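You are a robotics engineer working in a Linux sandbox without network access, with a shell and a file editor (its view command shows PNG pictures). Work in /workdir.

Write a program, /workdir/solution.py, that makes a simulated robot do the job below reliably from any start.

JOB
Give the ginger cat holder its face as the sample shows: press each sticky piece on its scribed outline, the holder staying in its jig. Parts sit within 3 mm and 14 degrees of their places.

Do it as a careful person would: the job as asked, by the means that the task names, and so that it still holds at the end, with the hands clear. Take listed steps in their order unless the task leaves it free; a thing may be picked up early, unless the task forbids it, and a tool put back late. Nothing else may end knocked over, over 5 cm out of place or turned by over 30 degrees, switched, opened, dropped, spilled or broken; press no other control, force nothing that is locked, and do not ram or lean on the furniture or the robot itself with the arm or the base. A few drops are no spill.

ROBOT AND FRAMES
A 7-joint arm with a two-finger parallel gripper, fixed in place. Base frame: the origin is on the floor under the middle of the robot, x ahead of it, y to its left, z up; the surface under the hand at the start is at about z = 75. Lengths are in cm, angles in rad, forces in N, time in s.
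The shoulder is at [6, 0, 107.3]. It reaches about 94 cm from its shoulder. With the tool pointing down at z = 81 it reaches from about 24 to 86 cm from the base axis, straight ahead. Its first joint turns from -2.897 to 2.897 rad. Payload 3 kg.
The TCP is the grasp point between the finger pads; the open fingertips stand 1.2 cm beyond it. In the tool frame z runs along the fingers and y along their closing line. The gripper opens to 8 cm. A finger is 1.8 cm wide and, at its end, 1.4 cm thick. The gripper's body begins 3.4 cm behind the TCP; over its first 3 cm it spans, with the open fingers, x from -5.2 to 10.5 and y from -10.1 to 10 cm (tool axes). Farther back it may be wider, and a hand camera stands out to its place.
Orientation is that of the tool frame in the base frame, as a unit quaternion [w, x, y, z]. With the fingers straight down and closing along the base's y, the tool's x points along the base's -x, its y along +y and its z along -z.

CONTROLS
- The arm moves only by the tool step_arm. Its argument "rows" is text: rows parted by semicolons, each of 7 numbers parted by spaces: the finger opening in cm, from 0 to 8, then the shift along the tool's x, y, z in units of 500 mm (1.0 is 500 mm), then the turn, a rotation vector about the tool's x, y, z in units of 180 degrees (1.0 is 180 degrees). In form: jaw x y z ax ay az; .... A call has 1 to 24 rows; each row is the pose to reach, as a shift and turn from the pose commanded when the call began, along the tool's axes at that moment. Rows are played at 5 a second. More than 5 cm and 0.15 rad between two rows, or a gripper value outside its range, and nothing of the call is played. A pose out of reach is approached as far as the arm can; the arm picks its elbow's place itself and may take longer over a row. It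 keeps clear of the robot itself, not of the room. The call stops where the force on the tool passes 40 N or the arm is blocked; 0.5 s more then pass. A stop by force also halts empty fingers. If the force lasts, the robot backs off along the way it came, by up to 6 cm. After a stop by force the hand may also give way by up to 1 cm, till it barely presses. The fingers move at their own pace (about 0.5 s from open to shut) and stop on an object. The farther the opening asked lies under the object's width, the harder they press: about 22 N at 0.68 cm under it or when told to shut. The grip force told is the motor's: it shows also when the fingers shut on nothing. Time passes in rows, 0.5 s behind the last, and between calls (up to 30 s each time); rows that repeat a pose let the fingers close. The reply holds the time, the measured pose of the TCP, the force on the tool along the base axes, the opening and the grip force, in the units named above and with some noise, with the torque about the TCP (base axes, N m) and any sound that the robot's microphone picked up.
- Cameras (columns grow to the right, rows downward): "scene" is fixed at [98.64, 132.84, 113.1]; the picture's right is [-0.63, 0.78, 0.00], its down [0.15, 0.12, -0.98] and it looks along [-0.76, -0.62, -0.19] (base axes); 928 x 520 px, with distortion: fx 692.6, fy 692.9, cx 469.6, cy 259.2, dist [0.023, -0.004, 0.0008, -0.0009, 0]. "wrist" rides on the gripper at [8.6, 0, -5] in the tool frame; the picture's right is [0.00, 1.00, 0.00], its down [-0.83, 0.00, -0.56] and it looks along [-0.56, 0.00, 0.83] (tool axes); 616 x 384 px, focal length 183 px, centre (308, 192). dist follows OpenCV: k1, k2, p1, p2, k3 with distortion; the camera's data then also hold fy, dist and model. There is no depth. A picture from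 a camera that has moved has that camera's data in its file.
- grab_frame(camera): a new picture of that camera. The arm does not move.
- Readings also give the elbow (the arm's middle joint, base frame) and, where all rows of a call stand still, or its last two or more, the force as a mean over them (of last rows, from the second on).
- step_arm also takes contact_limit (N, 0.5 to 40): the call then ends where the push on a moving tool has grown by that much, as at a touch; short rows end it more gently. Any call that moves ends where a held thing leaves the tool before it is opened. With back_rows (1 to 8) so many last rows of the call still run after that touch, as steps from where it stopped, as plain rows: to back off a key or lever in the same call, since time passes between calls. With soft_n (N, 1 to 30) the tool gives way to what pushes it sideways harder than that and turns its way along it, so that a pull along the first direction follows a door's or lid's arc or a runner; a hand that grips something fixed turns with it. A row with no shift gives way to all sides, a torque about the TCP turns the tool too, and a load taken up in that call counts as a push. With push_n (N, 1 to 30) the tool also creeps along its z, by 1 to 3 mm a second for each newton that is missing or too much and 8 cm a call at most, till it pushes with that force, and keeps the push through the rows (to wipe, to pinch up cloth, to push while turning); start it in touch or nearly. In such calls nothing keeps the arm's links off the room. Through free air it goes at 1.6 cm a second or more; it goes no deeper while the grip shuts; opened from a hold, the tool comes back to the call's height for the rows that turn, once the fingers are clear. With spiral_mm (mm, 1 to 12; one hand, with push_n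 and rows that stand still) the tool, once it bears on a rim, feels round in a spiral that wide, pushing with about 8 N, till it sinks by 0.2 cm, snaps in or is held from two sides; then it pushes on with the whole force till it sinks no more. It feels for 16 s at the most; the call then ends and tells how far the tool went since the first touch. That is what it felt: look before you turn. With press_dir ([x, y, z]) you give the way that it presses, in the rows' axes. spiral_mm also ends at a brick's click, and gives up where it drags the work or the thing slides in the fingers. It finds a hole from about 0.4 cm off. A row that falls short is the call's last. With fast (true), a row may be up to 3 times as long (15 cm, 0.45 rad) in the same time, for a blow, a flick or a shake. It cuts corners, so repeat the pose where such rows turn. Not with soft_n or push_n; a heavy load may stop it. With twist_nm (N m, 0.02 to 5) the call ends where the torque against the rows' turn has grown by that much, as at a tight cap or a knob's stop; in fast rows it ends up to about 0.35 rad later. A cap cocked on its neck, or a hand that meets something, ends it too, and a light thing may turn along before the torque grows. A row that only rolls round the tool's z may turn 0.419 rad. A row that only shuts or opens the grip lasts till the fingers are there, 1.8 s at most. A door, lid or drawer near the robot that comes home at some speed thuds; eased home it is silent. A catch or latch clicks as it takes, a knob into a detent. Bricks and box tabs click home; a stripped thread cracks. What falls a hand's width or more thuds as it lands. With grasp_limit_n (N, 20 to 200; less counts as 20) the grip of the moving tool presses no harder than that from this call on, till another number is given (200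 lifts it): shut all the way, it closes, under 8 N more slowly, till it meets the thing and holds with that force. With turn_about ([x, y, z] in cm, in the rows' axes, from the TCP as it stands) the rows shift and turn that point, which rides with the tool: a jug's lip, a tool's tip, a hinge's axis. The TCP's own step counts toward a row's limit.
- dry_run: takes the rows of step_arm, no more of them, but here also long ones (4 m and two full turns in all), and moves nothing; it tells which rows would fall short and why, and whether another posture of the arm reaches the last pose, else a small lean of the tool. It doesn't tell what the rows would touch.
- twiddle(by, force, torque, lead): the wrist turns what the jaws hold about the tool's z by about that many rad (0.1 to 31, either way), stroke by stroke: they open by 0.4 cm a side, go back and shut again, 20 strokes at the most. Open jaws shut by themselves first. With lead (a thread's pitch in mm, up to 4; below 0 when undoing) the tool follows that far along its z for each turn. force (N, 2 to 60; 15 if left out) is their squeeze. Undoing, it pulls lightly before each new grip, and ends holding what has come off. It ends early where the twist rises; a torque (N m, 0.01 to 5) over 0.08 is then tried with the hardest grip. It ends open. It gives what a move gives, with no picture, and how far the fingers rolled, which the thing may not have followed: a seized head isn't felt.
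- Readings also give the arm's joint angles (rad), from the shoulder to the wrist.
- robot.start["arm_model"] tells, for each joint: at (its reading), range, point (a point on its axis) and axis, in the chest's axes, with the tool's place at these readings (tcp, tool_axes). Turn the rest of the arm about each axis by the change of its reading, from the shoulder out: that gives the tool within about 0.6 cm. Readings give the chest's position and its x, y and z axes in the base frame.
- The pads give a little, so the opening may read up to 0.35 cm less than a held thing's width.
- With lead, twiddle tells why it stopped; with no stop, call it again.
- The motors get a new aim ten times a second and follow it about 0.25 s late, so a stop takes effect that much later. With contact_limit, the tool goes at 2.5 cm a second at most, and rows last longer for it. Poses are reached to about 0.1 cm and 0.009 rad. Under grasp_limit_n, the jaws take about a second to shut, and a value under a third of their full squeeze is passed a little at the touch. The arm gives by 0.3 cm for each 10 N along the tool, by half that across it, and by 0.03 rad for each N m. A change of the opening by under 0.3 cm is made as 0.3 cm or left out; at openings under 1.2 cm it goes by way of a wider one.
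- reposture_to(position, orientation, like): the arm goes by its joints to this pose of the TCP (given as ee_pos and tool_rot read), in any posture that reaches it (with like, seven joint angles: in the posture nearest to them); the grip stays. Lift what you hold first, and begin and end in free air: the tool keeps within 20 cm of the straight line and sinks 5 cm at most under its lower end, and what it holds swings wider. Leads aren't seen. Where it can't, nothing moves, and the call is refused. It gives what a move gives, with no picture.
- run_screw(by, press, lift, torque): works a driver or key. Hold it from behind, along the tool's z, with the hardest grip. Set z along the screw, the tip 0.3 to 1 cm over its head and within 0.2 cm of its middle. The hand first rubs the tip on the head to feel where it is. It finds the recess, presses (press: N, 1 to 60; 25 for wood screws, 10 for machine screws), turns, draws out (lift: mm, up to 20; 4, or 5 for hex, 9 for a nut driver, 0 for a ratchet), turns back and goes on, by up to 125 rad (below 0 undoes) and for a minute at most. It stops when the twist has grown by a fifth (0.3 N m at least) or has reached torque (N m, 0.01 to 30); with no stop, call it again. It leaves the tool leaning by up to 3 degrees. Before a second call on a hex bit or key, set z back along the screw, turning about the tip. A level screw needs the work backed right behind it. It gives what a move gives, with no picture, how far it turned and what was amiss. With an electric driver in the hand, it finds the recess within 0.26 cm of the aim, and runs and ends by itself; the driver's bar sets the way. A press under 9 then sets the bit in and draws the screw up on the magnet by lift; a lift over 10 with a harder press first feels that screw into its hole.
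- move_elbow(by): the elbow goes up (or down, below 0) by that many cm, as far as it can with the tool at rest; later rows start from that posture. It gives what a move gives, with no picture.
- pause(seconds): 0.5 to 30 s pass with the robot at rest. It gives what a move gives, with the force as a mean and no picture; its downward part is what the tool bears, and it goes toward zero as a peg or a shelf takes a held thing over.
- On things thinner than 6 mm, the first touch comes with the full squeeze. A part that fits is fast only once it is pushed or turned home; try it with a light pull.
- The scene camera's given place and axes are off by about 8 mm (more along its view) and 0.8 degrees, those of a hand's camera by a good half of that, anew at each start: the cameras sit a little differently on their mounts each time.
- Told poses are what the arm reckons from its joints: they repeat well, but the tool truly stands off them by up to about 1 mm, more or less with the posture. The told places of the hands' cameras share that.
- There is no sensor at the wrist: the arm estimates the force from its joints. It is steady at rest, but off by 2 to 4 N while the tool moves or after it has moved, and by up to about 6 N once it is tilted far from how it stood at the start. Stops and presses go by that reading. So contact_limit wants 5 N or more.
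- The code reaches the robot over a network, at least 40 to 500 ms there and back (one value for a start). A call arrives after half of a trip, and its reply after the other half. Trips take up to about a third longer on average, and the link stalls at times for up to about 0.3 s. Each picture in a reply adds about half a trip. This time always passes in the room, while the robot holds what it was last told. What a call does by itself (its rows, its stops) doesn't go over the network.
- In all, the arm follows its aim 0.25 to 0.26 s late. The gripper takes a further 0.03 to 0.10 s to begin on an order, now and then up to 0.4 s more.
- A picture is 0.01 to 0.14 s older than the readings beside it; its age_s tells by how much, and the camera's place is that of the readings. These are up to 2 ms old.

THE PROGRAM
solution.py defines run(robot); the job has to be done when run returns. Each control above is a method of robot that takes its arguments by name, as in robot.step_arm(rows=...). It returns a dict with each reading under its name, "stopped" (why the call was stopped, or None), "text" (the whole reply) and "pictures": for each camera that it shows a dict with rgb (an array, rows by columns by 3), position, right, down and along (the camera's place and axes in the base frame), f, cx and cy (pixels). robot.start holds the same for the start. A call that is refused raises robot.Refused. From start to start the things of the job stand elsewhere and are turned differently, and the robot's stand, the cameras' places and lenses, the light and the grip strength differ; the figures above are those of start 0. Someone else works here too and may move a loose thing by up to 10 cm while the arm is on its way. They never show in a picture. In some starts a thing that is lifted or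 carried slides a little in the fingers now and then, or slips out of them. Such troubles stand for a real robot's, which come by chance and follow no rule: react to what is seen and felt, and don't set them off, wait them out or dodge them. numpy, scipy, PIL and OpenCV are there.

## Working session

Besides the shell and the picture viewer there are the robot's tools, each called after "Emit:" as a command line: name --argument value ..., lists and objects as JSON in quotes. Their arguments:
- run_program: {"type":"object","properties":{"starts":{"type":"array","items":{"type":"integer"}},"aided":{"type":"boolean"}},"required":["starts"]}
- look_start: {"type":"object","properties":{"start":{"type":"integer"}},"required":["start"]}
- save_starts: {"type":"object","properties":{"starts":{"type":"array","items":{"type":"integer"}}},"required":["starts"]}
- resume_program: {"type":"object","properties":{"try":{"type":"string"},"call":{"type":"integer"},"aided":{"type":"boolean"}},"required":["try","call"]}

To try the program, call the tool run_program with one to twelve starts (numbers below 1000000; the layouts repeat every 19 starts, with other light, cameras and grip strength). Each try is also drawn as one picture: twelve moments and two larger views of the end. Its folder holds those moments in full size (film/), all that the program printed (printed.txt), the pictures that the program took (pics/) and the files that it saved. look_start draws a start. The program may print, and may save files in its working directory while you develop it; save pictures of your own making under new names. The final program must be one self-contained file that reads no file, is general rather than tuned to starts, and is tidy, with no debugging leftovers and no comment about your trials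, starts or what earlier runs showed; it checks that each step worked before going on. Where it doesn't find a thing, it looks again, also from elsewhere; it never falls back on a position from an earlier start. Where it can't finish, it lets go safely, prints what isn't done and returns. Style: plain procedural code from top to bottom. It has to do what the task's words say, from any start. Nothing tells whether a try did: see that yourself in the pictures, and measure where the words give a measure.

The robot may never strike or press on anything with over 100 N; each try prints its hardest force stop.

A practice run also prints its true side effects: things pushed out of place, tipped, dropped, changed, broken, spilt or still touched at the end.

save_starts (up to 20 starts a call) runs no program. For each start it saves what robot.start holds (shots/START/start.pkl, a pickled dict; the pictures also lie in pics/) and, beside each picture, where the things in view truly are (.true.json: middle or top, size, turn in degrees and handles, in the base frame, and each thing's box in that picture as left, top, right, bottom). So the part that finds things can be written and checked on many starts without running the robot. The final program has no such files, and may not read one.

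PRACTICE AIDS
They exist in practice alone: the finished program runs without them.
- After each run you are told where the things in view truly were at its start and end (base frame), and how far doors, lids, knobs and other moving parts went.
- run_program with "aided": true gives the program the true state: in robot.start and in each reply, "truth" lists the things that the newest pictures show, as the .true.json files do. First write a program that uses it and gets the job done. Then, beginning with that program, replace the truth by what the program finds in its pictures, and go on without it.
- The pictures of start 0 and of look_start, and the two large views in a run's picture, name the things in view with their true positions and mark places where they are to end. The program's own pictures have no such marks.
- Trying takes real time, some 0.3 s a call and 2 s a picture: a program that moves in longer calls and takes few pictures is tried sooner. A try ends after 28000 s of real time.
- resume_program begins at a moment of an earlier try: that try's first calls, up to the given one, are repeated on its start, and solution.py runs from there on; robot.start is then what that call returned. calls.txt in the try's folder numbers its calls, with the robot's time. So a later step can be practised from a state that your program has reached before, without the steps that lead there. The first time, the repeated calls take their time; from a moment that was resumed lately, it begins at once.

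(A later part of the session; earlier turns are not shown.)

Emit:
run_program --starts '[300,301,302,303,304,305,306,307,308,309,310,311]'

```text
start 300: the program ran to its end; ended at 353 s after 230 calls; force stops 0; side effects: none; picture: runs/036_start300/film.png
truly, at the start (base frame, cm): nose patch middle [18.3, 65.9, 76.6], turned -5.0 degrees; eye patch middle [14.8, 66.3, 76.6], turned -5.0 degrees; eye patch middle [21.9, 65.7, 76.6], turned -5.0 degrees; ear patch middle [16.2, 61.6, 76.6], turned -5.0 degrees; ear patch middle [21.0, 61.2, 76.6], turned -5.0 degrees; cream whisker middle [13.9, 56.1, 76.6], turned 85.0 degrees; cream whisker middle [17.5, 55.8, 76.6], turned 85.0 degrees; cream whisker middle [21.1, 55.5, 76.6], turned 85.0 degrees; cream whisker middle [24.7, 55.2, 76.6], turned 85.0 degrees; sample middle [-11.2, 55.1, 79.9], turned 0.0 degrees; ginger cat holder middle [2.2, 55.9, 76.0], turned 0.0 degrees; steel jig plate middle [2.2, 56.0, 75.5], turned 0.0 degrees; brown whisker middle [-20.5, 59.4, 75.6], turned 164.0 degrees; brown whisker middle [-20.7, 61.3, 75.6], turned 28.0 degrees; brown nose middle [-23.1, 60.1, 75.5], turned -174.0 degrees; brown cat holder middle [-23.0, 59.4, 75.3], turned -174.0 degrees
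truly, at the end (base frame, cm): nose patch middle [2.2, 54.5, 76.4], turned 0.0 degrees; eye patch middle [0.3, 56.5, 76.4], turned 0.0 degrees; eye patch middle [4.0, 56.5, 76.4], turned 0.0 degrees; ear patch middle [6.1, 58.4, 76.4], turned -128.0 degrees; ear patch middle [-1.7, 58.7, 76.4], turned 14.0 degrees; cream whisker middle [-0.7, 53.1, 76.4], turned -166.0 degrees; cream whisker middle [-0.8, 54.8, 76.4], turned 173.0 degrees; cream whisker middle [4.9, 53.1, 76.4], turned 166.0 degrees; cream whisker middle [5.1, 54.6, 76.4], turned 12.0 degrees; ginger cat holder middle [2.1, 55.8, 76.0], turned 0.0 degrees; steel jig plate middle [2.2, 56.0, 75.5], turned 0.0 degrees; leather patch middle [5.4, 68.7, 75.6], turned -165.0 degrees; leather patch middle [5.5, 68.7, 75.4], turned -164.0 degrees; leather patch middle [5.1, 68.8, 75.3], turned -166.0 degrees; leather patch middle [5.5, 68.7, 75.2], turned -163.0 degrees; leather patch middle [5.2, 68.7, 75.1], turned -165.0 degrees
All nine pieces are pressed on their outlines.

start 301: the program ran to its end; ended at 378 s after 199 calls; force stops 0; side effects: none; picture: runs/036_start301/film.png
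truly, at the start (base frame, cm): nose patch middle [18.6, 75.3, 76.6], turned -2.0 degrees; eye patch middle [15.0, 75.5, 76.6], turned -2.0 degrees; eye patch middle [22.2, 75.2, 76.6], turned -2.0 degrees; ear patch middle [16.7, 70.8, 76.6], turned -2.0 degrees; ear patch middle [21.5, 70.6, 76.6], turned -2.0 degrees; cream whisker middle [14.7, 65.3, 76.6], turned 88.0 degrees; cream whisker middle [18.3, 65.2, 76.6], turned 88.0 degrees; cream whisker middle [21.9, 65.0, 76.6], turned 88.0 degrees; cream whisker middle [25.5, 64.9, 76.6], turned 88.0 degrees
truly, at the end (base frame, cm): nose patch middle [2.4, 64.4, 76.4], turned 0.0 degrees; eye patch middle [4.1, 66.5, 76.4], turned -3.0 degrees; eye patch middle [0.5, 66.5, 76.4], turned -2.0 degrees; ear patch middle [-1.7, 68.7, 76.4], turned 14.0 degrees; ear patch middle [6.3, 68.6, 76.4], turned -14.0 degrees; cream whisker middle [-0.3, 62.9, 76.4], turned -162.0 degrees; cream whisker middle [-0.7, 64.7, 76.4], turned 169.0 degrees; cream whisker middle [5.0, 63.0, 76.4], turned 166.0 degrees; cream whisker middle [5.3, 64.7, 76.4], turned 10.0 degrees; ginger cat holder middle [2.3, 65.8, 76.0], turned 0.0 degrees; steel jig plate middle [2.2, 66.0, 75.5], turned 0.0 degrees; leather patch middle [5.4, 78.7, 75.6], turned -165.0 degrees; leather patch middle [5.5, 78.7, 75.4], turned -164.0 degrees; leather patch middle [5.1, 78.8, 75.3], turned -166.0 degrees; leather patch middle [5.5, 78.7, 75.2], turned -163.0 degrees; sample middle [-11.2, 65.1, 79.9], turned 0.0 degrees
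All nine pieces are pressed on their outlines.

start 302: the program ran to its end; ended at 369 s after 231 calls; force stops 0; side effects: none; picture: runs/036_start302/film.png
truly, at the start (base frame, cm): nose patch middle [33.7, 64.3, 76.6], turned -4.0 degrees; eye patch middle [30.1, 64.7, 76.6], turned -4.0 degrees; eye patch middle [37.3, 64.2, 76.6], turned -4.0 degrees; ear patch middle [31.6, 59.9, 76.6], turned -4.0 degrees; ear patch middle [36.4, 59.6, 76.6], turned -4.0 degrees; cream whisker middle [29.4, 54.5, 76.6], turned 86.0 degrees; cream whisker middle [33.0, 54.2, 76.6], turned 86.0 degrees; cream whisker middle [36.6, 54.0, 76.6], turned 86.0 degrees; cream whisker middle [40.2, 53.8, 76.6], turned 86.0 degrees; patch rest middle [35.1, 58.7, 75.7], turned -4.0 degrees; ginger cat holder middle [17.2, 55.9, 76.0], turned 0.0 degrees; steel jig plate middle [17.2, 56.0, 75.5], turned 0.0 degrees
truly, at the end (base frame, cm): nose patch middle [17.2, 54.6, 76.4], turned 0.0 degrees; eye patch middle [19.0, 56.7, 76.4], turned 0.0 degrees; eye patch middle [15.3, 56.6, 76.4], turned 5.0 degrees; ear patch middle [13.2, 58.8, 76.4], turned 14.0 degrees; ear patch middle [21.2, 58.7, 76.4], turned -14.0 degrees; cream whisker middle [14.4, 53.1, 76.4], turned -166.0 degrees; cream whisker middle [14.2, 54.8, 76.4], turned 169.0 degrees; cream whisker middle [20.0, 53.2, 76.4], turned 166.0 degrees; cream whisker middle [20.2, 54.8, 76.4], turned 11.0 degrees; ginger cat holder middle [17.2, 55.9, 76.0], turned 0.0 degrees; steel jig plate middle [17.2, 56.0, 75.5], turned 0.0 degrees; leather patch middle [20.4, 68.7, 75.6], turned -165.0 degrees; leather patch middle [20.6, 68.7, 75.4], turned -164.0 degrees; leather patch middle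 [20.2, 68.8, 75.3], turned -166.0 degrees; leather patch middle [20.6, 68.7, 75.2], turned -163.0 degrees; sample middle [4.0, 53.4, 79.9], turned 1.0 degrees
All nine pieces are pressed on their outlines.

start 303: the program ran to its end; ended at 338 s after 192 calls; force stops 0; side effects: none; picture: runs/036_start303/film.png
truly, at the start (base frame, cm): nose patch middle [22.6, 70.6, 76.6], turned 6.0 degrees; eye patch middle [19.0, 70.2, 76.6], turned 6.0 degrees; eye patch middle [26.2, 71.0, 76.6], turned 6.0 degrees; ear patch middle [21.3, 65.8, 76.6], turned 6.0 degrees; ear patch middle [26.1, 66.4, 76.6], turned 6.0 degrees; cream whisker middle [20.1, 60.1, 76.6], turned 96.0 degrees; cream whisker middle [23.7, 60.5, 76.6], turned 96.0 degrees; cream whisker middle [27.3, 60.9, 76.6], turned 96.0 degrees; cream whisker middle [30.9, 61.3, 76.6], turned 96.0 degrees; sample middle [-6.2, 60.2, 79.9], turned 0.0 degrees; ginger cat holder middle [7.2, 60.9, 76.0], turned 0.0 degrees; steel jig plate middle [7.2, 61.0, 75.5], turned 0.0 degrees; brown whisker middle [-15.4, 64.4, 75.6], turned 164.0 degrees; brown whisker middle [-15.6, 66.3, 75.6], turned 28.0 degrees; brown nose middle [-18.0, 65.1, 75.5], turned -174.0 degrees; brown cat holder middle [-18.0, 64.4, 75.3], turned -174.0 degrees
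truly, at the end (base frame, cm): nose patch middle [7.1, 59.5, 76.4], turned -1.0 degrees; eye patch middle [5.5, 61.5, 76.4], turned 0.0 degrees; eye patch middle [9.0, 61.5, 76.4], turned 2.0 degrees; ear patch middle [3.3, 63.7, 76.4], turned 14.0 degrees; ear patch middle [11.2, 63.6, 76.4], turned -15.0 degrees; cream whisker middle [4.3, 58.0, 76.4], turned -166.0 degrees; cream whisker middle [4.2, 59.8, 76.4], turned 171.0 degrees; cream whisker middle [9.9, 58.0, 76.4], turned 166.0 degrees; cream whisker middle [10.2, 59.7, 76.4], turned 8.0 degrees; ginger cat holder middle [7.2, 60.8, 76.0], turned 0.0 degrees; steel jig plate middle [7.2, 61.0, 75.5], turned 0.0 degrees; leather patch middle [10.4, 73.7, 75.6], turned -165.0 degrees; leather patch middle [10.6, 73.7, 75.4], turned -164.0 degrees; leather patch middle [10.2, 73.8, 75.3], turned -166.0 degrees; leather patch middle [10.6, 73.7, 75.2], turned -163.0 degrees; sample middle [-6.2, 60.2, 79.9], turned 0.0 degrees
All nine pieces are pressed on their outlines.

start 304: the program ran to its end; ended at 531 s after 343 calls; force stops 0; side effects: face whisker is still touched; picture: runs/036_start304/film.png
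truly, at the start (base frame, cm): nose patch middle [23.0, 70.0, 76.6], turned -5.0 degrees; eye patch middle [19.4, 70.3, 76.6], turned -5.0 degrees; eye patch middle [26.6, 69.7, 76.6], turned -5.0 degrees; ear patch middle [20.8, 65.6, 76.6], turned -5.0 degrees; ear patch middle [25.6, 65.2, 76.6], turned -5.0 degrees; cream whisker middle [18.5, 60.2, 76.6], turned 85.0 degrees; cream whisker middle [22.1, 59.9, 76.6], turned 85.0 degrees; cream whisker middle [25.7, 59.6, 76.6], turned 85.0 degrees; cream whisker middle [29.3, 59.2, 76.6], turned 85.0 degrees; ginger cat holder middle [7.2, 60.9, 76.0], turned 0.0 degrees; steel jig plate middle [7.2, 61.0, 75.5], turned 0.0 degrees; sample middle [-6.2, 60.2, 79.9], turned 0.0 degrees; patch rest middle [24.3, 64.3, 75.7], turned -5.0 degrees; leather patch middle [10.4, 73.7, 75.6], turned -165.0 degrees; leather patch middle [10.6, 73.7, 75.4], turned -164.0 degrees; leather patch middle [10.2, 73.8, 75.3], turned -166.0 degrees
truly, at the end (base frame, cm): nose patch middle [7.3, 59.5, 76.4], turned 0.0 degrees; eye patch middle [9.2, 61.7, 76.4], turned -1.0 degrees; eye patch middle [5.6, 61.7, 76.4], turned 0.0 degrees; ear patch middle [11.2, 63.7, 76.4], turned -14.0 degrees; ear patch middle [3.4, 63.7, 76.4], turned 15.0 degrees; cream whisker middle [4.5, 58.2, 76.4], turned -166.0 degrees; cream whisker middle [4.3, 59.8, 76.4], turned 170.0 degrees; cream whisker middle [10.1, 58.1, 76.4], turned 166.0 degrees; cream whisker middle [2.2, 63.7, 92.5], turned 91.0 degrees; sample middle [-6.2, 60.2, 79.9], turned 0.0 degrees; ginger cat holder middle [7.3, 60.9, 76.0], turned 0.0 degrees; steel jig plate middle [7.2, 61.0, 75.5], turned 0.0 degrees; pattern sheet middle [-4.5, 73.8, 75.0], its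 own corners [[-4.9, 80.2, 75.2], [-10.7, 75.6, 75.0], [-4.2, 67.3, 75.0], [1.6, 71.9, 75.0]], 100% lying open; memo pad middle [-5.6, 73.8, 75.4], turned -134.0 degrees; leather patch middle [10.4, 73.7, 75.6], turned -165.0 degrees; leather patch middle [10.6, 73.7, 75.4], turned -164.0 degrees
Not done: upper right whisker

start 305: the program ran to its end; ended at 551 s after 317 calls; force stops 0; side effects: none; picture: runs/036_start305/film.png
truly, at the start (base frame, cm): nose patch middle [18.4, 74.1, 76.6], turned 3.0 degrees; eye patch middle [14.8, 74.0, 76.6], turned 3.0 degrees; eye patch middle [21.9, 74.4, 76.6], turned 3.0 degrees; ear patch middle [16.8, 69.5, 76.6], turned 3.0 degrees; ear patch middle [21.6, 69.8, 76.6], turned 3.0 degrees; cream whisker middle [15.4, 63.8, 76.6], turned 93.0 degrees; cream whisker middle [19.0, 64.0, 76.6], turned 93.0 degrees; cream whisker middle [22.6, 64.2, 76.6], turned 93.0 degrees; cream whisker middle [26.1, 64.4, 76.6], turned 93.0 degrees; sample middle [-11.2, 65.2, 79.9], turned 0.0 degrees; ginger cat holder middle [2.2, 65.9, 76.0], turned 0.0 degrees; steel jig plate middle [2.2, 66.0, 75.5], turned 0.0 degrees; brown whisker middle [-20.4, 69.4, 75.6], turned 164.0 degrees; brown whisker middle [-25.4, 68.8, 75.6], turned 28.0 degrees; brown nose middle [-23.0, 70.1, 75.5], turned -174.0 degrees; brown cat holder middle [-23.0, 69.4, 75.3], turned -174.0 degrees
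truly, at the end (base frame, cm): nose patch middle [2.2, 64.5, 76.4], turned 0.0 degrees; eye patch middle [0.4, 66.6, 76.4], turned 9.0 degrees; eye patch middle [4.0, 66.6, 76.4], turned -1.0 degrees; ear patch middle [12.3, 68.9, 75.4], turned 177.0 degrees; ear patch middle [-1.7, 68.6, 76.4], turned 14.0 degrees; cream whisker middle [-0.5, 63.0, 76.4], turned -166.0 degrees; cream whisker middle [-0.6, 64.8, 76.4], turned 171.0 degrees; cream whisker middle [5.1, 63.1, 76.4], turned 166.0 degrees; cream whisker middle [5.3, 64.7, 76.4], turned 13.0 degrees; sample middle [-11.2, 65.2, 79.9], turned 0.0 degrees; ginger cat holder middle [2.2, 65.9, 76.0], turned 0.0 degrees; steel jig plate middle [2.2, 66.0, 75.5], turned 0.0 degrees; pattern sheet middle [-9.5, 78.8, 75.0], its own corners [[-9.9, 85.2, 75.2], [-15.7, 80.6, 75.0], [-9.2, 72.3, 75.0], [-3.4, 76.9, 75.0]], 100% lying open; memo pad middle [-10.6, 78.8, 75.4], turned -134.0 degrees; leather patch middle [5.4, 78.7, 75.6], turned -165.0 degrees; leather patch middle [5.6, 78.7, 75.4], turned -164.0 degrees
Not done: right ear

start 306: the program ran to its end; ended at 385 s after 214 calls; force stops 0; side effects: none; picture: runs/036_start306/film.png
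truly, at the start (base frame, cm): nose patch middle [18.6, 74.6, 76.6], turned -5.0 degrees; eye patch middle [15.0, 75.0, 76.6], turned -5.0 degrees; eye patch middle [22.2, 74.3, 76.6], turned -5.0 degrees; ear patch middle [16.4, 70.2, 76.6], turned -5.0 degrees; ear patch middle [21.2, 69.8, 76.6], turned -5.0 degrees; cream whisker middle [14.1, 64.8, 76.6], turned 85.0 degrees; cream whisker middle [17.7, 64.5, 76.6], turned 85.0 degrees; cream whisker middle [21.3, 64.2, 76.6], turned 85.0 degrees; cream whisker middle [24.9, 63.8, 76.6], turned 85.0 degrees; ginger cat holder middle [2.2, 65.9, 76.0], turned 0.0 degrees; steel jig plate middle [2.2, 66.0, 75.5], turned 0.0 degrees; sample middle [-11.2, 65.2, 79.9], turned 0.0 degrees; patch rest middle [19.9, 68.9, 75.7], turned -5.0 degrees; leather patch middle [5.4, 78.7, 75.6], turned -165.0 degrees; leather patch middle [5.6, 78.7, 75.4], turned -164.0 degrees; leather patch middle [5.2, 78.8, 75.3], turned -166.0 degrees
truly, at the end (base frame, cm): nose patch middle [2.2, 64.4, 76.4], turned 0.0 degrees; eye patch middle [0.4, 66.5, 76.4], turned -4.0 degrees; eye patch middle [4.0, 66.5, 76.4], turned -1.0 degrees; ear patch middle [6.2, 68.6, 76.4], turned -14.0 degrees; ear patch middle [-1.7, 68.6, 76.4], turned 14.0 degrees; cream whisker middle [-0.6, 63.0, 76.4], turned -166.0 degrees; cream whisker middle [-0.9, 64.8, 76.4], turned 171.0 degrees; cream whisker middle [5.0, 62.9, 76.4], turned 166.0 degrees; cream whisker middle [5.1, 64.7, 76.4], turned 12.0 degrees; ginger cat holder middle [2.2, 65.9, 76.0], turned 0.0 degrees; steel jig plate middle [2.2, 66.0, 75.5], turned 0.0 degrees; leather patch middle [5.4, 78.7, 75.6], turned -165.0 degrees; leather patch middle [5.6, 78.7, 75.4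], turned -164.0 degrees; leather patch middle [5.2, 78.8, 75.3], turned -166.0 degrees; leather patch middle [5.6, 78.7, 75.2], turned -163.0 degrees; sample middle [-11.2, 65.2, 79.9], turned 0.0 degrees
All nine pieces are pressed on their outlines.

start 307: the program ran to its end; ended at 396 s after 216 calls; force stops 0; side effects: none; picture: runs/036_start307/film.png
truly, at the start (base frame, cm): nose patch middle [17.7, 64.7, 76.6], turned 0.0 degrees; eye patch middle [14.1, 64.8, 76.6], turned 0.0 degrees; eye patch middle [21.3, 64.8, 76.6], turned 0.0 degrees; ear patch middle [16.0, 60.2, 76.6], turned 0.0 degrees; ear patch middle [20.8, 60.2, 76.6], turned 0.0 degrees; cream whisker middle [14.2, 54.6, 76.6], turned 90.0 degrees; cream whisker middle [17.8, 54.6, 76.6], turned 90.0 degrees; cream whisker middle [21.4, 54.6, 76.6], turned 90.0 degrees; cream whisker middle [25.0, 54.6, 76.6], turned 90.0 degrees; ginger cat holder middle [2.2, 55.9, 76.0], turned 0.0 degrees; steel jig plate middle [2.2, 56.0, 75.5], turned 0.0 degrees; patch rest middle [19.6, 59.2, 75.7], turned 0.0 degrees; sample middle [-11.2, 55.1, 79.9], turned 0.0 degrees; leather patch middle [5.4, 68.7, 75.6], turned -165.0 degrees; leather patch middle [5.5, 68.7, 75.4], turned -164.0 degrees; leather patch middle [5.5, 68.7, 75.2], turned -163.0 degrees
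truly, at the end (base frame, cm): nose patch middle [2.2, 54.5, 76.4], turned 0.0 degrees; eye patch middle [3.9, 56.6, 76.4], turned 0.0 degrees; eye patch middle [0.4, 56.4, 76.4], turned 0.0 degrees; ear patch middle [-1.8, 58.6, 76.4], turned 15.0 degrees; ear patch middle [6.1, 58.6, 76.4], turned -14.0 degrees; cream whisker middle [-0.7, 53.0, 76.4], turned -161.0 degrees; cream whisker middle [-0.9, 54.7, 76.4], turned 171.0 degrees; cream whisker middle [4.9, 53.0, 76.4], turned 166.0 degrees; cream whisker middle [5.1, 54.8, 76.4], turned 9.0 degrees; ginger cat holder middle [2.1, 55.9, 76.0], turned 0.0 degrees; steel jig plate middle [2.2, 56.0, 75.5], turned 0.0 degrees; leather patch middle [5.4, 68.7, 75.6], turned -165.0 degrees; leather patch middle [5.5, 68.7, 75.4], turned -164.0 degrees; leather patch middle [5.1, 68.8, 75.3], turned -166.0 degrees; leather patch middle [5.5, 68.7, 75.2], turned -163.0 degrees; sample middle [-11.2, 55.1, 79.9], turned 0.0 degrees
All nine pieces are pressed on their outlines.

start 308: the program ran to its end; ended at 312 s after 188 calls; force stops 0; side effects: none; picture: runs/036_start308/film.png
truly, at the start (base frame, cm): nose patch middle [17.6, 65.2, 76.6], turned -2.0 degrees; eye patch middle [14.0, 65.4, 76.6], turned -2.0 degrees; eye patch middle [21.2, 65.1, 76.6], turned -2.0 degrees; ear patch middle [15.7, 60.7, 76.6], turned -2.0 degrees; ear patch middle [20.5, 60.5, 76.6], turned -2.0 degrees; cream whisker middle [13.7, 55.2, 76.6], turned 88.0 degrees; cream whisker middle [17.3, 55.0, 76.6], turned 88.0 degrees; cream whisker middle [20.9, 54.9, 76.6], turned 88.0 degrees; cream whisker middle [24.5, 54.8, 76.6], turned 88.0 degrees; sample middle [-11.2, 55.2, 79.9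], turned 0.0 degrees; ginger cat holder middle [2.2, 55.9, 76.0], turned 0.0 degrees; steel jig plate middle [2.2, 56.0, 75.5], turned 0.0 degrees; brown whisker middle [-20.4, 59.4, 75.6], turned 164.0 degrees; leather patch middle [5.4, 68.7, 75.6], turned -165.0 degrees; leather patch middle [5.6, 68.7, 75.4], turned -164.0 degrees; leather patch middle [5.2, 68.8, 75.3], turned -166.0 degrees
truly, at the end (base frame, cm): nose patch middle [2.3, 54.5, 76.4], turned -1.0 degrees; eye patch middle [0.5, 56.5, 76.4], turned -2.0 degrees; eye patch middle [4.0, 56.6, 76.4], turned -2.0 degrees; ear patch middle [-1.7, 58.7, 76.4], turned 14.0 degrees; ear patch middle [6.2, 58.7, 76.4], turned -14.0 degrees; cream whisker middle [-0.6, 53.1, 76.4], turned -166.0 degrees; cream whisker middle [-0.8, 54.7, 76.4], turned 168.0 degrees; cream whisker middle [5.0, 53.1, 76.4], turned 166.0 degrees; cream whisker middle [5.2, 54.8, 76.4], turned 8.0 degrees; ginger cat holder middle [2.2, 55.9, 76.0], turned 0.0 degrees; steel jig plate middle [2.2, 56.0, 75.5], turned 0.0 degrees; leather patch middle [5.4, 68.7, 75.6], turned -165.0 degrees; leather patch middle [5.6, 68.7, 75.4], turned -164.0 degrees; leather patch middle [5.2, 68.8, 75.3], turned -166.0 degrees; leather patch middle [5.6, 68.7, 75.2], turned -163.0 degrees; sample middle [-11.2, 55.2, 79.9], turned 0.0 degrees
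All nine pieces are pressed on their outlines.

start 309: the program ran to its end; ended at 300 s after 194 calls; force stops 0; side effects: none; picture: runs/036_start309/film.png
truly, at the start (base frame, cm): nose patch middle [23.5, 75.4, 76.6], turned -7.0 degrees; eye patch middle [19.9, 75.9, 76.6], turned -7.0 degrees; eye patch middle [27.0, 75.0, 76.6], turned -7.0 degrees; ear patch middle [21.1, 71.1, 76.6], turned -7.0 degrees; ear patch middle [25.9, 70.5, 76.6], turned -7.0 degrees; cream whisker middle [18.7, 65.7, 76.6], turned 83.0 degrees; cream whisker middle [22.2, 65.3, 76.6], turned 83.0 degrees; cream whisker middle [25.8, 64.9, 76.6], turned 83.0 degrees; cream whisker middle [29.4, 64.4, 76.6], turned 83.0 degrees; sample middle [-6.2, 65.2, 79.9], turned 0.0 degrees; ginger cat holder middle [7.2, 65.9, 76.0], turned 0.0 degrees; steel jig plate middle [7.2, 66.0, 75.5], turned 0.0 degrees; brown whisker middle [-15.4, 69.4, 75.6], turned 164.0 degrees; brown whisker middle [-20.4, 68.8, 75.6], turned 28.0 degrees; brown nose middle [-18.0, 70.1, 75.5], turned -174.0 degrees; brown cat holder middle [-18.0, 69.4, 75.3], turned -174.0 degrees
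truly, at the end (base frame, cm): nose patch middle [7.3, 64.7, 76.4], turned 0.0 degrees; eye patch middle [9.0, 66.8, 76.4], turned 3.0 degrees; eye patch middle [5.5, 66.6, 76.4], turned -1.0 degrees; ear patch middle [3.3, 68.8, 76.4], turned 15.0 degrees; ear patch middle [11.1, 68.9, 76.4], turned -15.0 degrees; cream whisker middle [4.4, 63.2, 76.4], turned -165.0 degrees; cream whisker middle [4.3, 64.8, 76.4], turned 170.0 degrees; cream whisker middle [10.0, 63.3, 76.4], turned 167.0 degrees; cream whisker middle [10.2, 64.9, 76.4], turned 13.0 degrees; ginger cat holder middle [7.2, 66.0, 76.0], turned 1.0 degrees; steel jig plate middle [7.3, 66.0, 75.5], turned 0.0 degrees; leather patch middle [10.4, 78.7, 75.6], turned -165.0 degrees; leather patch middle [10.6, 78.7, 75.4], turned -164.0 degrees; leather patch middle [10.2, 78.8, 75.3], turned -166.0 degrees; leather patch middle [10.6, 78.7, 75.2], turned -163.0 degrees; leather patch middle [10.2, 78.7, 75.1], turned -165.0 degrees
All nine pieces are pressed on their outlines.

start 310: the program ran to its end; ended at 310 s after 195 calls; force stops 0; side effects: none; picture: runs/036_start310/film.png
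truly, at the start (base frame, cm): nose patch middle [23.1, 68.4, 76.6], turned 4.0 degrees; eye patch middle [19.5, 68.3, 76.6], turned 4.0 degrees; eye patch middle [26.6, 68.8, 76.6], turned 4.0 degrees; ear patch middle [21.6, 63.8, 76.6], turned 4.0 degrees; ear patch middle [26.4, 64.1, 76.6], turned 4.0 degrees; cream whisker middle [20.2, 58.1, 76.6], turned 94.0 degrees; cream whisker middle [23.8, 58.3, 76.6], turned 94.0 degrees; cream whisker middle [27.4, 58.6, 76.6], turned 94.0 degrees; cream whisker middle [31.0, 58.9, 76.6], turned 94.0 degrees; patch rest middle [25.3, 63.1, 75.7], turned 4.0 degrees
truly, at the end (base frame, cm): nose patch middle [7.2, 59.5, 76.4], turned -1.0 degrees; eye patch middle [5.4, 61.6, 76.4], turned -1.0 degrees; eye patch middle [9.0, 61.6, 76.4], turned -2.0 degrees; ear patch middle [3.2, 63.6, 76.4], turned 13.0 degrees; ear patch middle [11.2, 63.6, 76.4], turned -15.0 degrees; cream whisker middle [4.3, 58.0, 76.4], turned -167.0 degrees; cream whisker middle [4.2, 59.9, 76.4], turned 171.0 degrees; cream whisker middle [10.0, 58.0, 76.4], turned 165.0 degrees; cream whisker middle [10.1, 59.7, 76.4], turned 11.0 degrees; ginger cat holder middle [7.1, 60.9, 76.0], turned -1.0 degrees; steel jig plate middle [7.2, 61.0, 75.5], turned 0.0 degrees; leather patch middle [10.4, 73.7, 75.6], turned -165.0 degrees; leather patch middle [10.6, 73.7, 75.4], turned -164.0 degrees; leather patch middle [10.2, 73.8, 75.3], turned -166.0 degrees; leather patch middle [10.6, 73.7, 75.2], turned -163.0 degrees; sample middle [-6.2, 60.2, 79.9], turned 0.0 degrees
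All nine pieces are pressed on their outlines.

start 311: the program ran to its end; ended at 314 s after 213 calls; force stops 0; side effects: none; picture: runs/036_start311/film.png
truly, at the start (base frame, cm): nose patch middle [63.3, 44.0, 76.6], turned -53.0 degrees; eye patch middle [61.2, 46.9, 76.6], turned -53.0 degrees; eye patch middle [65.5, 41.1, 76.6], turned -53.0 degrees; ear patch middle [58.6, 42.7, 76.6], turned -53.0 degrees; ear patch middle [61.5, 38.8, 76.6], turned -53.0 degrees; cream whisker middle [53.1, 40.8, 76.6], turned 37.0 degrees; cream whisker middle [55.2, 37.9, 76.6], turned 37.0 degrees; cream whisker middle [57.4, 35.0, 76.6], turned 37.0 degrees; cream whisker middle [59.5, 32.1, 76.6], turned 37.0 degrees; ginger cat holder middle [44.6, 48.6, 76.0], turned -45.0 degrees; steel jig plate middle [44.7, 48.6, 75.5], turned -45.0 degrees; patch rest middle [60.0, 39.2, 75.7], turned -53.0 degrees; sample middle [34.6, 57.5, 79.9], turned -45.0 degrees
truly, at the end (base frame, cm): nose patch middle [43.7, 47.6, 76.4], turned -44.0 degrees; eye patch middle [43.9, 50.4, 76.4], turned -44.0 degrees; eye patch middle [46.4, 48.0, 76.4], turned -44.0 degrees; ear patch middle [43.8, 53.5, 76.4], turned -30.0 degrees; ear patch middle [49.4, 47.9, 76.4], turned -60.0 degrees; cream whisker middle [40.6, 48.7, 76.4], turned 149.0 degrees; cream whisker middle [41.8, 50.0, 76.4], turned 127.0 degrees; cream whisker middle [44.6, 44.8, 76.4], turned 121.0 degrees; cream whisker middle [46.0, 45.8, 76.4], turned -34.0 degrees; ginger cat holder middle [44.7, 48.7, 76.0], turned -45.0 degrees; steel jig plate middle [44.7, 48.7, 75.5], turned -45.0 degrees; leather patch middle [55.9, 55.4, 75.6], turned 150.0 degrees; leather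 patch middle [56.0, 55.3, 75.4], turned 151.0 degrees; leather patch middle [55.8, 55.6, 75.3], turned 149.0 degrees; leather patch middle [56.0, 55.3, 75.2], turned 152.0 degrees; leather patch middle [55.8, 55.5, 75.1], turned 150.0 degrees
All nine pieces are pressed on their outlines.
```

```bash
cd /workdir; ls -la --time-style=full-iso runs/036_start30*/printed.txt runs/036_start31*/printed.txt | awk '{print $7,$9}'; ls runs/036_start304 runs/036_start304/pics | head -120 | tr '\n' ' '; cat dev/show.py
```

```text
06:21:54.641299385 runs/036_start300/printed.txt
06:23:21.493303048 runs/036_start301/printed.txt
06:25:55.617309549 runs/036_start302/printed.txt
06:21:56.005299443 runs/036_start303/printed.txt
06:25:46.413632469 runs/036_start304/printed.txt
06:29:13.733317905 runs/036_start305/printed.txt
06:23:14.169302740 runs/036_start306/printed.txt
07:25:01.801882359 runs/036_start307/printed.txt
06:23:50.194338303 runs/036_start308/printed.txt
06:23:53.404716619 runs/036_start309/printed.txt
06:21:03.289297219 runs/036_start310/printed.txt
06:21:45.862589274 runs/036_start311/printed.txt
runs/036_start304: calls.txt film film.png pics printed.txt solution.py  runs/036_start304/pics: 000_scene.json 000_scene.png 000_wrist.json 000_wrist.png 001_scene.json 001_scene.png 004_wrist.json 004_wrist.png 007_wrist.json 007_wrist.png 009_wrist.json 009_wrist.png 012_wrist.json 012_wrist.png 014_wrist.json 014_wrist.png 017_wrist.json 017_wrist.png 019_wrist.json 019_wrist.png 028_wrist.json 028_wrist.png 031_wrist.json 031_wrist.png 033_wrist.json 033_wrist.png 041_wrist.json 041_wrist.png 046_wrist.json 046_wrist.png 054_wrist.json 054_wrist.png 056_wrist.json 056_wrist.png 064_wrist.json 064_wrist.png 069_wrist.json 069_wrist.png 077_wrist.json 077_wrist.png 079_wrist.json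 079_wrist.png 087_wrist.json 087_wrist.png 091_wrist.json 091_wrist.png 099_wrist.json 099_wrist.png 101_wrist.json 101_wrist.png 109_wrist.json 109_wrist.png 113_wrist.json 113_wrist.png 121_wrist.json 121_wrist.png 123_wrist.json 123_wrist.png 130_wrist.json 130_wrist.png 135_wrist.json 135_wrist.png 142_wrist.json 142_wrist.png 144_wrist.json 144_wrist.png 151_wrist.json 151_wrist.png 157_wrist.json 157_wrist.png 164_wrist.json 164_wrist.png 166_wrist.json 166_wrist.png 173_wrist.json 173_wrist.png 177_wrist.json 177_wrist.png 184_wrist.json 184_wrist.png 186_wrist.json 186_wrist.png 193_wrist.json 193_wrist.png 198_wrist.json 198_wrist.png 205_wrist.json 205_wrist.png 207_wrist.json 207_wrist.png 215_wrist.json 215_wrist.png 217_wrist.json 217_wrist.png 219_wrist.json 219_wrist.png 228_wrist.json 228_wrist.png 230_wrist.json 230_wrist.png 232_wrist.json 232_wrist.png 234_wrist.json 234_wrist.png 237_wrist.json 237_wrist.png 239_wrist.json 239_wrist.png 241_wrist.json 241_wrist.png 243_wrist.json import sys,pickle,numpy as np,cv2
run=sys.argv[1]; L=pickle.load(open('runs/%s/log.pkl'%run,'rb'))['log']
np.set_printoptions(precision=2,suppress=True,linewidth=200)
if sys.argv[2]=='t':
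    for e in L:
        if int(sys.argv[3])<=e['n']<=int(sys.argv[4]):
            r=e['reply']; a={k:v for k,v in e['args'].items() if k!='rows'}
            print(e['n'],e['name'],len(e['args'].get('rows','').split(';')),a,r.get('clock'),r.get('ee_pos'),r.get('force'),r.get('finger_gap'),r.get('grasp_force'),(r.get('stopped') or '')[:90], r['text'].split('\n')[0][:200] if len(sys.argv)>5 else '')
else:
    crop=eval(sys.argv[3]); sc=float(sys.argv[4]); cols=int(sys.argv[5]); ims=[]
    for n in map(int,sys.argv[6:]):
        e=[e for e in L if e['n']>=n and e['name']=='grab_frame'][0]
        im=list(e['reply']['pictures'].values())[0]['rgb'][...,::-1]
        if crop: im=im[crop[1]:crop[3],crop[0]:crop[2]]
        im=cv2.resize(im,None,fx=sc,fy=sc,interpolation=cv2.INTER_CUBIC); cv2.putText(im,str(e['n']),(5,20),0,.7,(255,255,255),2); ims.append(im)
    while len(ims)%cols: ims.append(ims[0]*0)
    cv2.imwrite('/tmp/a.png',np.vstack([np.hstack(ims[k:k+cols]) for k in range(0,len(ims),cols)]))
```

View /workdir/runs/036_start304/film.png

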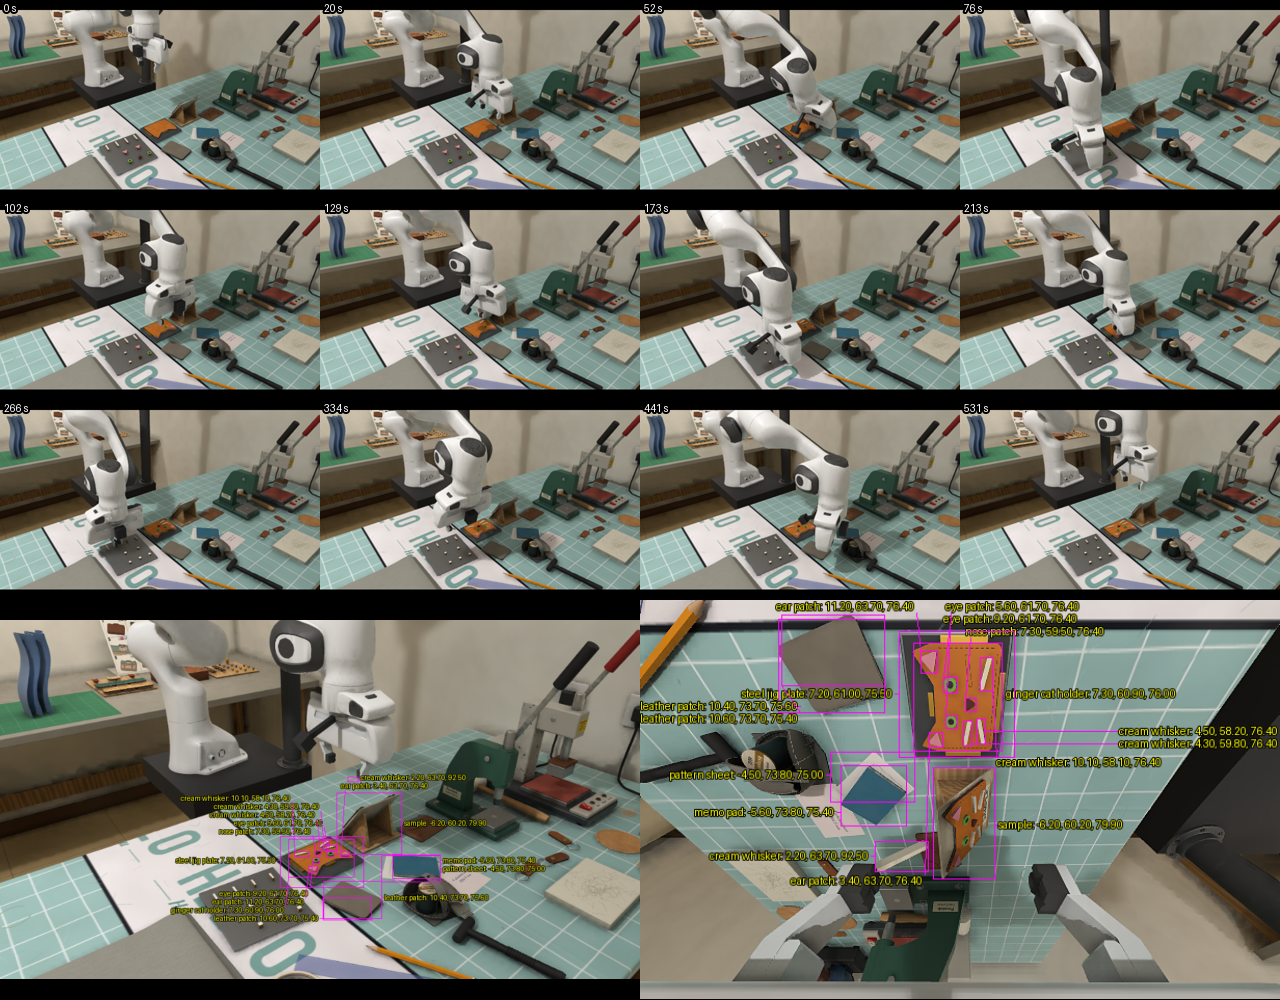

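```bash
cd /workdir && cat > dev/pics.py <<'E'
import sys,glob,numpy as np,cv2
run=sys.argv[1]; crop=eval(sys.argv[2]); sc=float(sys.argv[3]); cols=int(sys.argv[4]); ims=[]
fs=sorted(glob.glob('runs/%s/pics/*_wrist.png'%run))
for n in map(int,sys.argv[5:]):
    f=[f for f in fs if int(f.split('/')[-1][:3])>=n][0]; im=cv2.imread(f)
    if crop: im=im[crop[1]:crop[3],crop[0]:crop[2]]
    im=cv2.resize(im,None,fx=sc,fy=sc,interpolation=cv2.INTER_CUBIC); cv2.putText(im,f.split('/')[-1][:3],(5,20),0,.7,(255,255,255),2); ims.append(im)
while len(ims)%cols: ims.append(ims[0]*0)
cv2.imwrite('/tmp/a.png',np.vstack([np.hstack(ims[k:k+cols]) for k in range(0,len(ims),cols)]))
E
sed -n 205,232p runs/036_start304/calls.txt | tr '\n' ';'; python dev/pics.py 036_start304 "(200,80,420,300)" 2.2 3 205 207 215 217 219 228
```

```text
205 343.3 s step_arm;206 343.5 s grab_frame;207 347.1 s step_arm;208 347.3 s grab_frame;209 348.7 s step_arm;210 348.9 s grab_frame;211 352.3 s step_arm;212 352.5 s grab_frame;213 353.9 s step_arm;214 354.1 s grab_frame;215 357.5 s step_arm;216 357.7 s grab_frame;217 359.2 s step_arm;218 359.4 s grab_frame;219 362.3 s step_arm;220 362.6 s grab_frame;221 364.0 s step_arm;222 364.2 s grab_frame;223 368.1 s step_arm;224 368.3 s grab_frame;225 369.7 s step_arm;226 369.9 s grab_frame;227 373.2 s step_arm;228 373.5 s grab_frame;229 375.0 s step_arm;230 375.2 s grab_frame;231 377.5 s step_arm;232 377.8 s grab_frame;
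```

View /tmp/a.png

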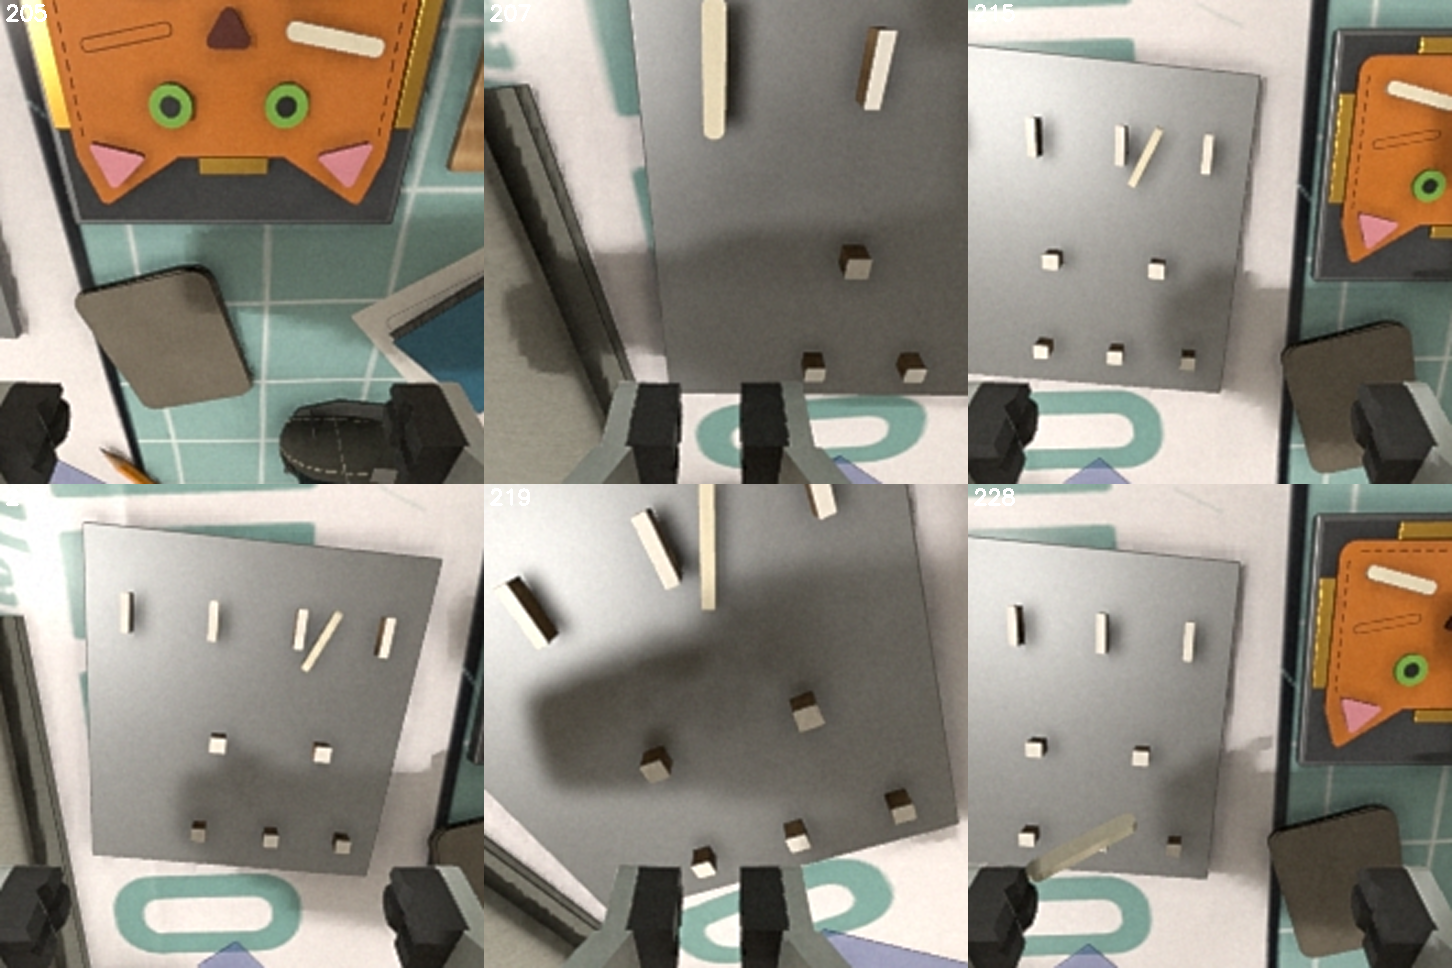

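```bash
cd /workdir && ls runs/036_start305/pics | grep wrist.png | cut -c1-3 | tr '\n' ' '; echo; ls runs/036_start300/pics | grep wrist.png | cut -c1-3 | tr '\n' ' '; python dev/pics.py 036_start305 "(158,20,458,300)" 1.25 4 140 146 150 153 156 160 165 170 176 182 188 194
```

```text
000 005 007 010 012 015 017 020 029 031 034 041 046 055 057 065 070 078 080 088 092 100 102 111 115 123 125 132 137 144 146 154 156 158 161 163 165 167 169 172 174 176 178 180 183 185 187 189 191 194 196 198 200 202 204 207 209 211 213 215 217 220 222 224 226 228 230 233 235 237 239 241 243 245 248 250 252 254 256 258 261 263 265 267 269 271 273 276 278 280 282 284 286 288 290 293 295 297 303 308 314 316 318 325 330 337 339 341 347 352 358 360 
000 004 007 009 012 014 017 019 028 030 033 040 042 045 052 057 065 067 074 079 087 089 099 102 104 110 112 116 120 128 130 138 142 150 152 159 163 170 172 180 182 185 193 197 199 207 209 216 220 227 229 235 240 246 249 255 259 266 
```

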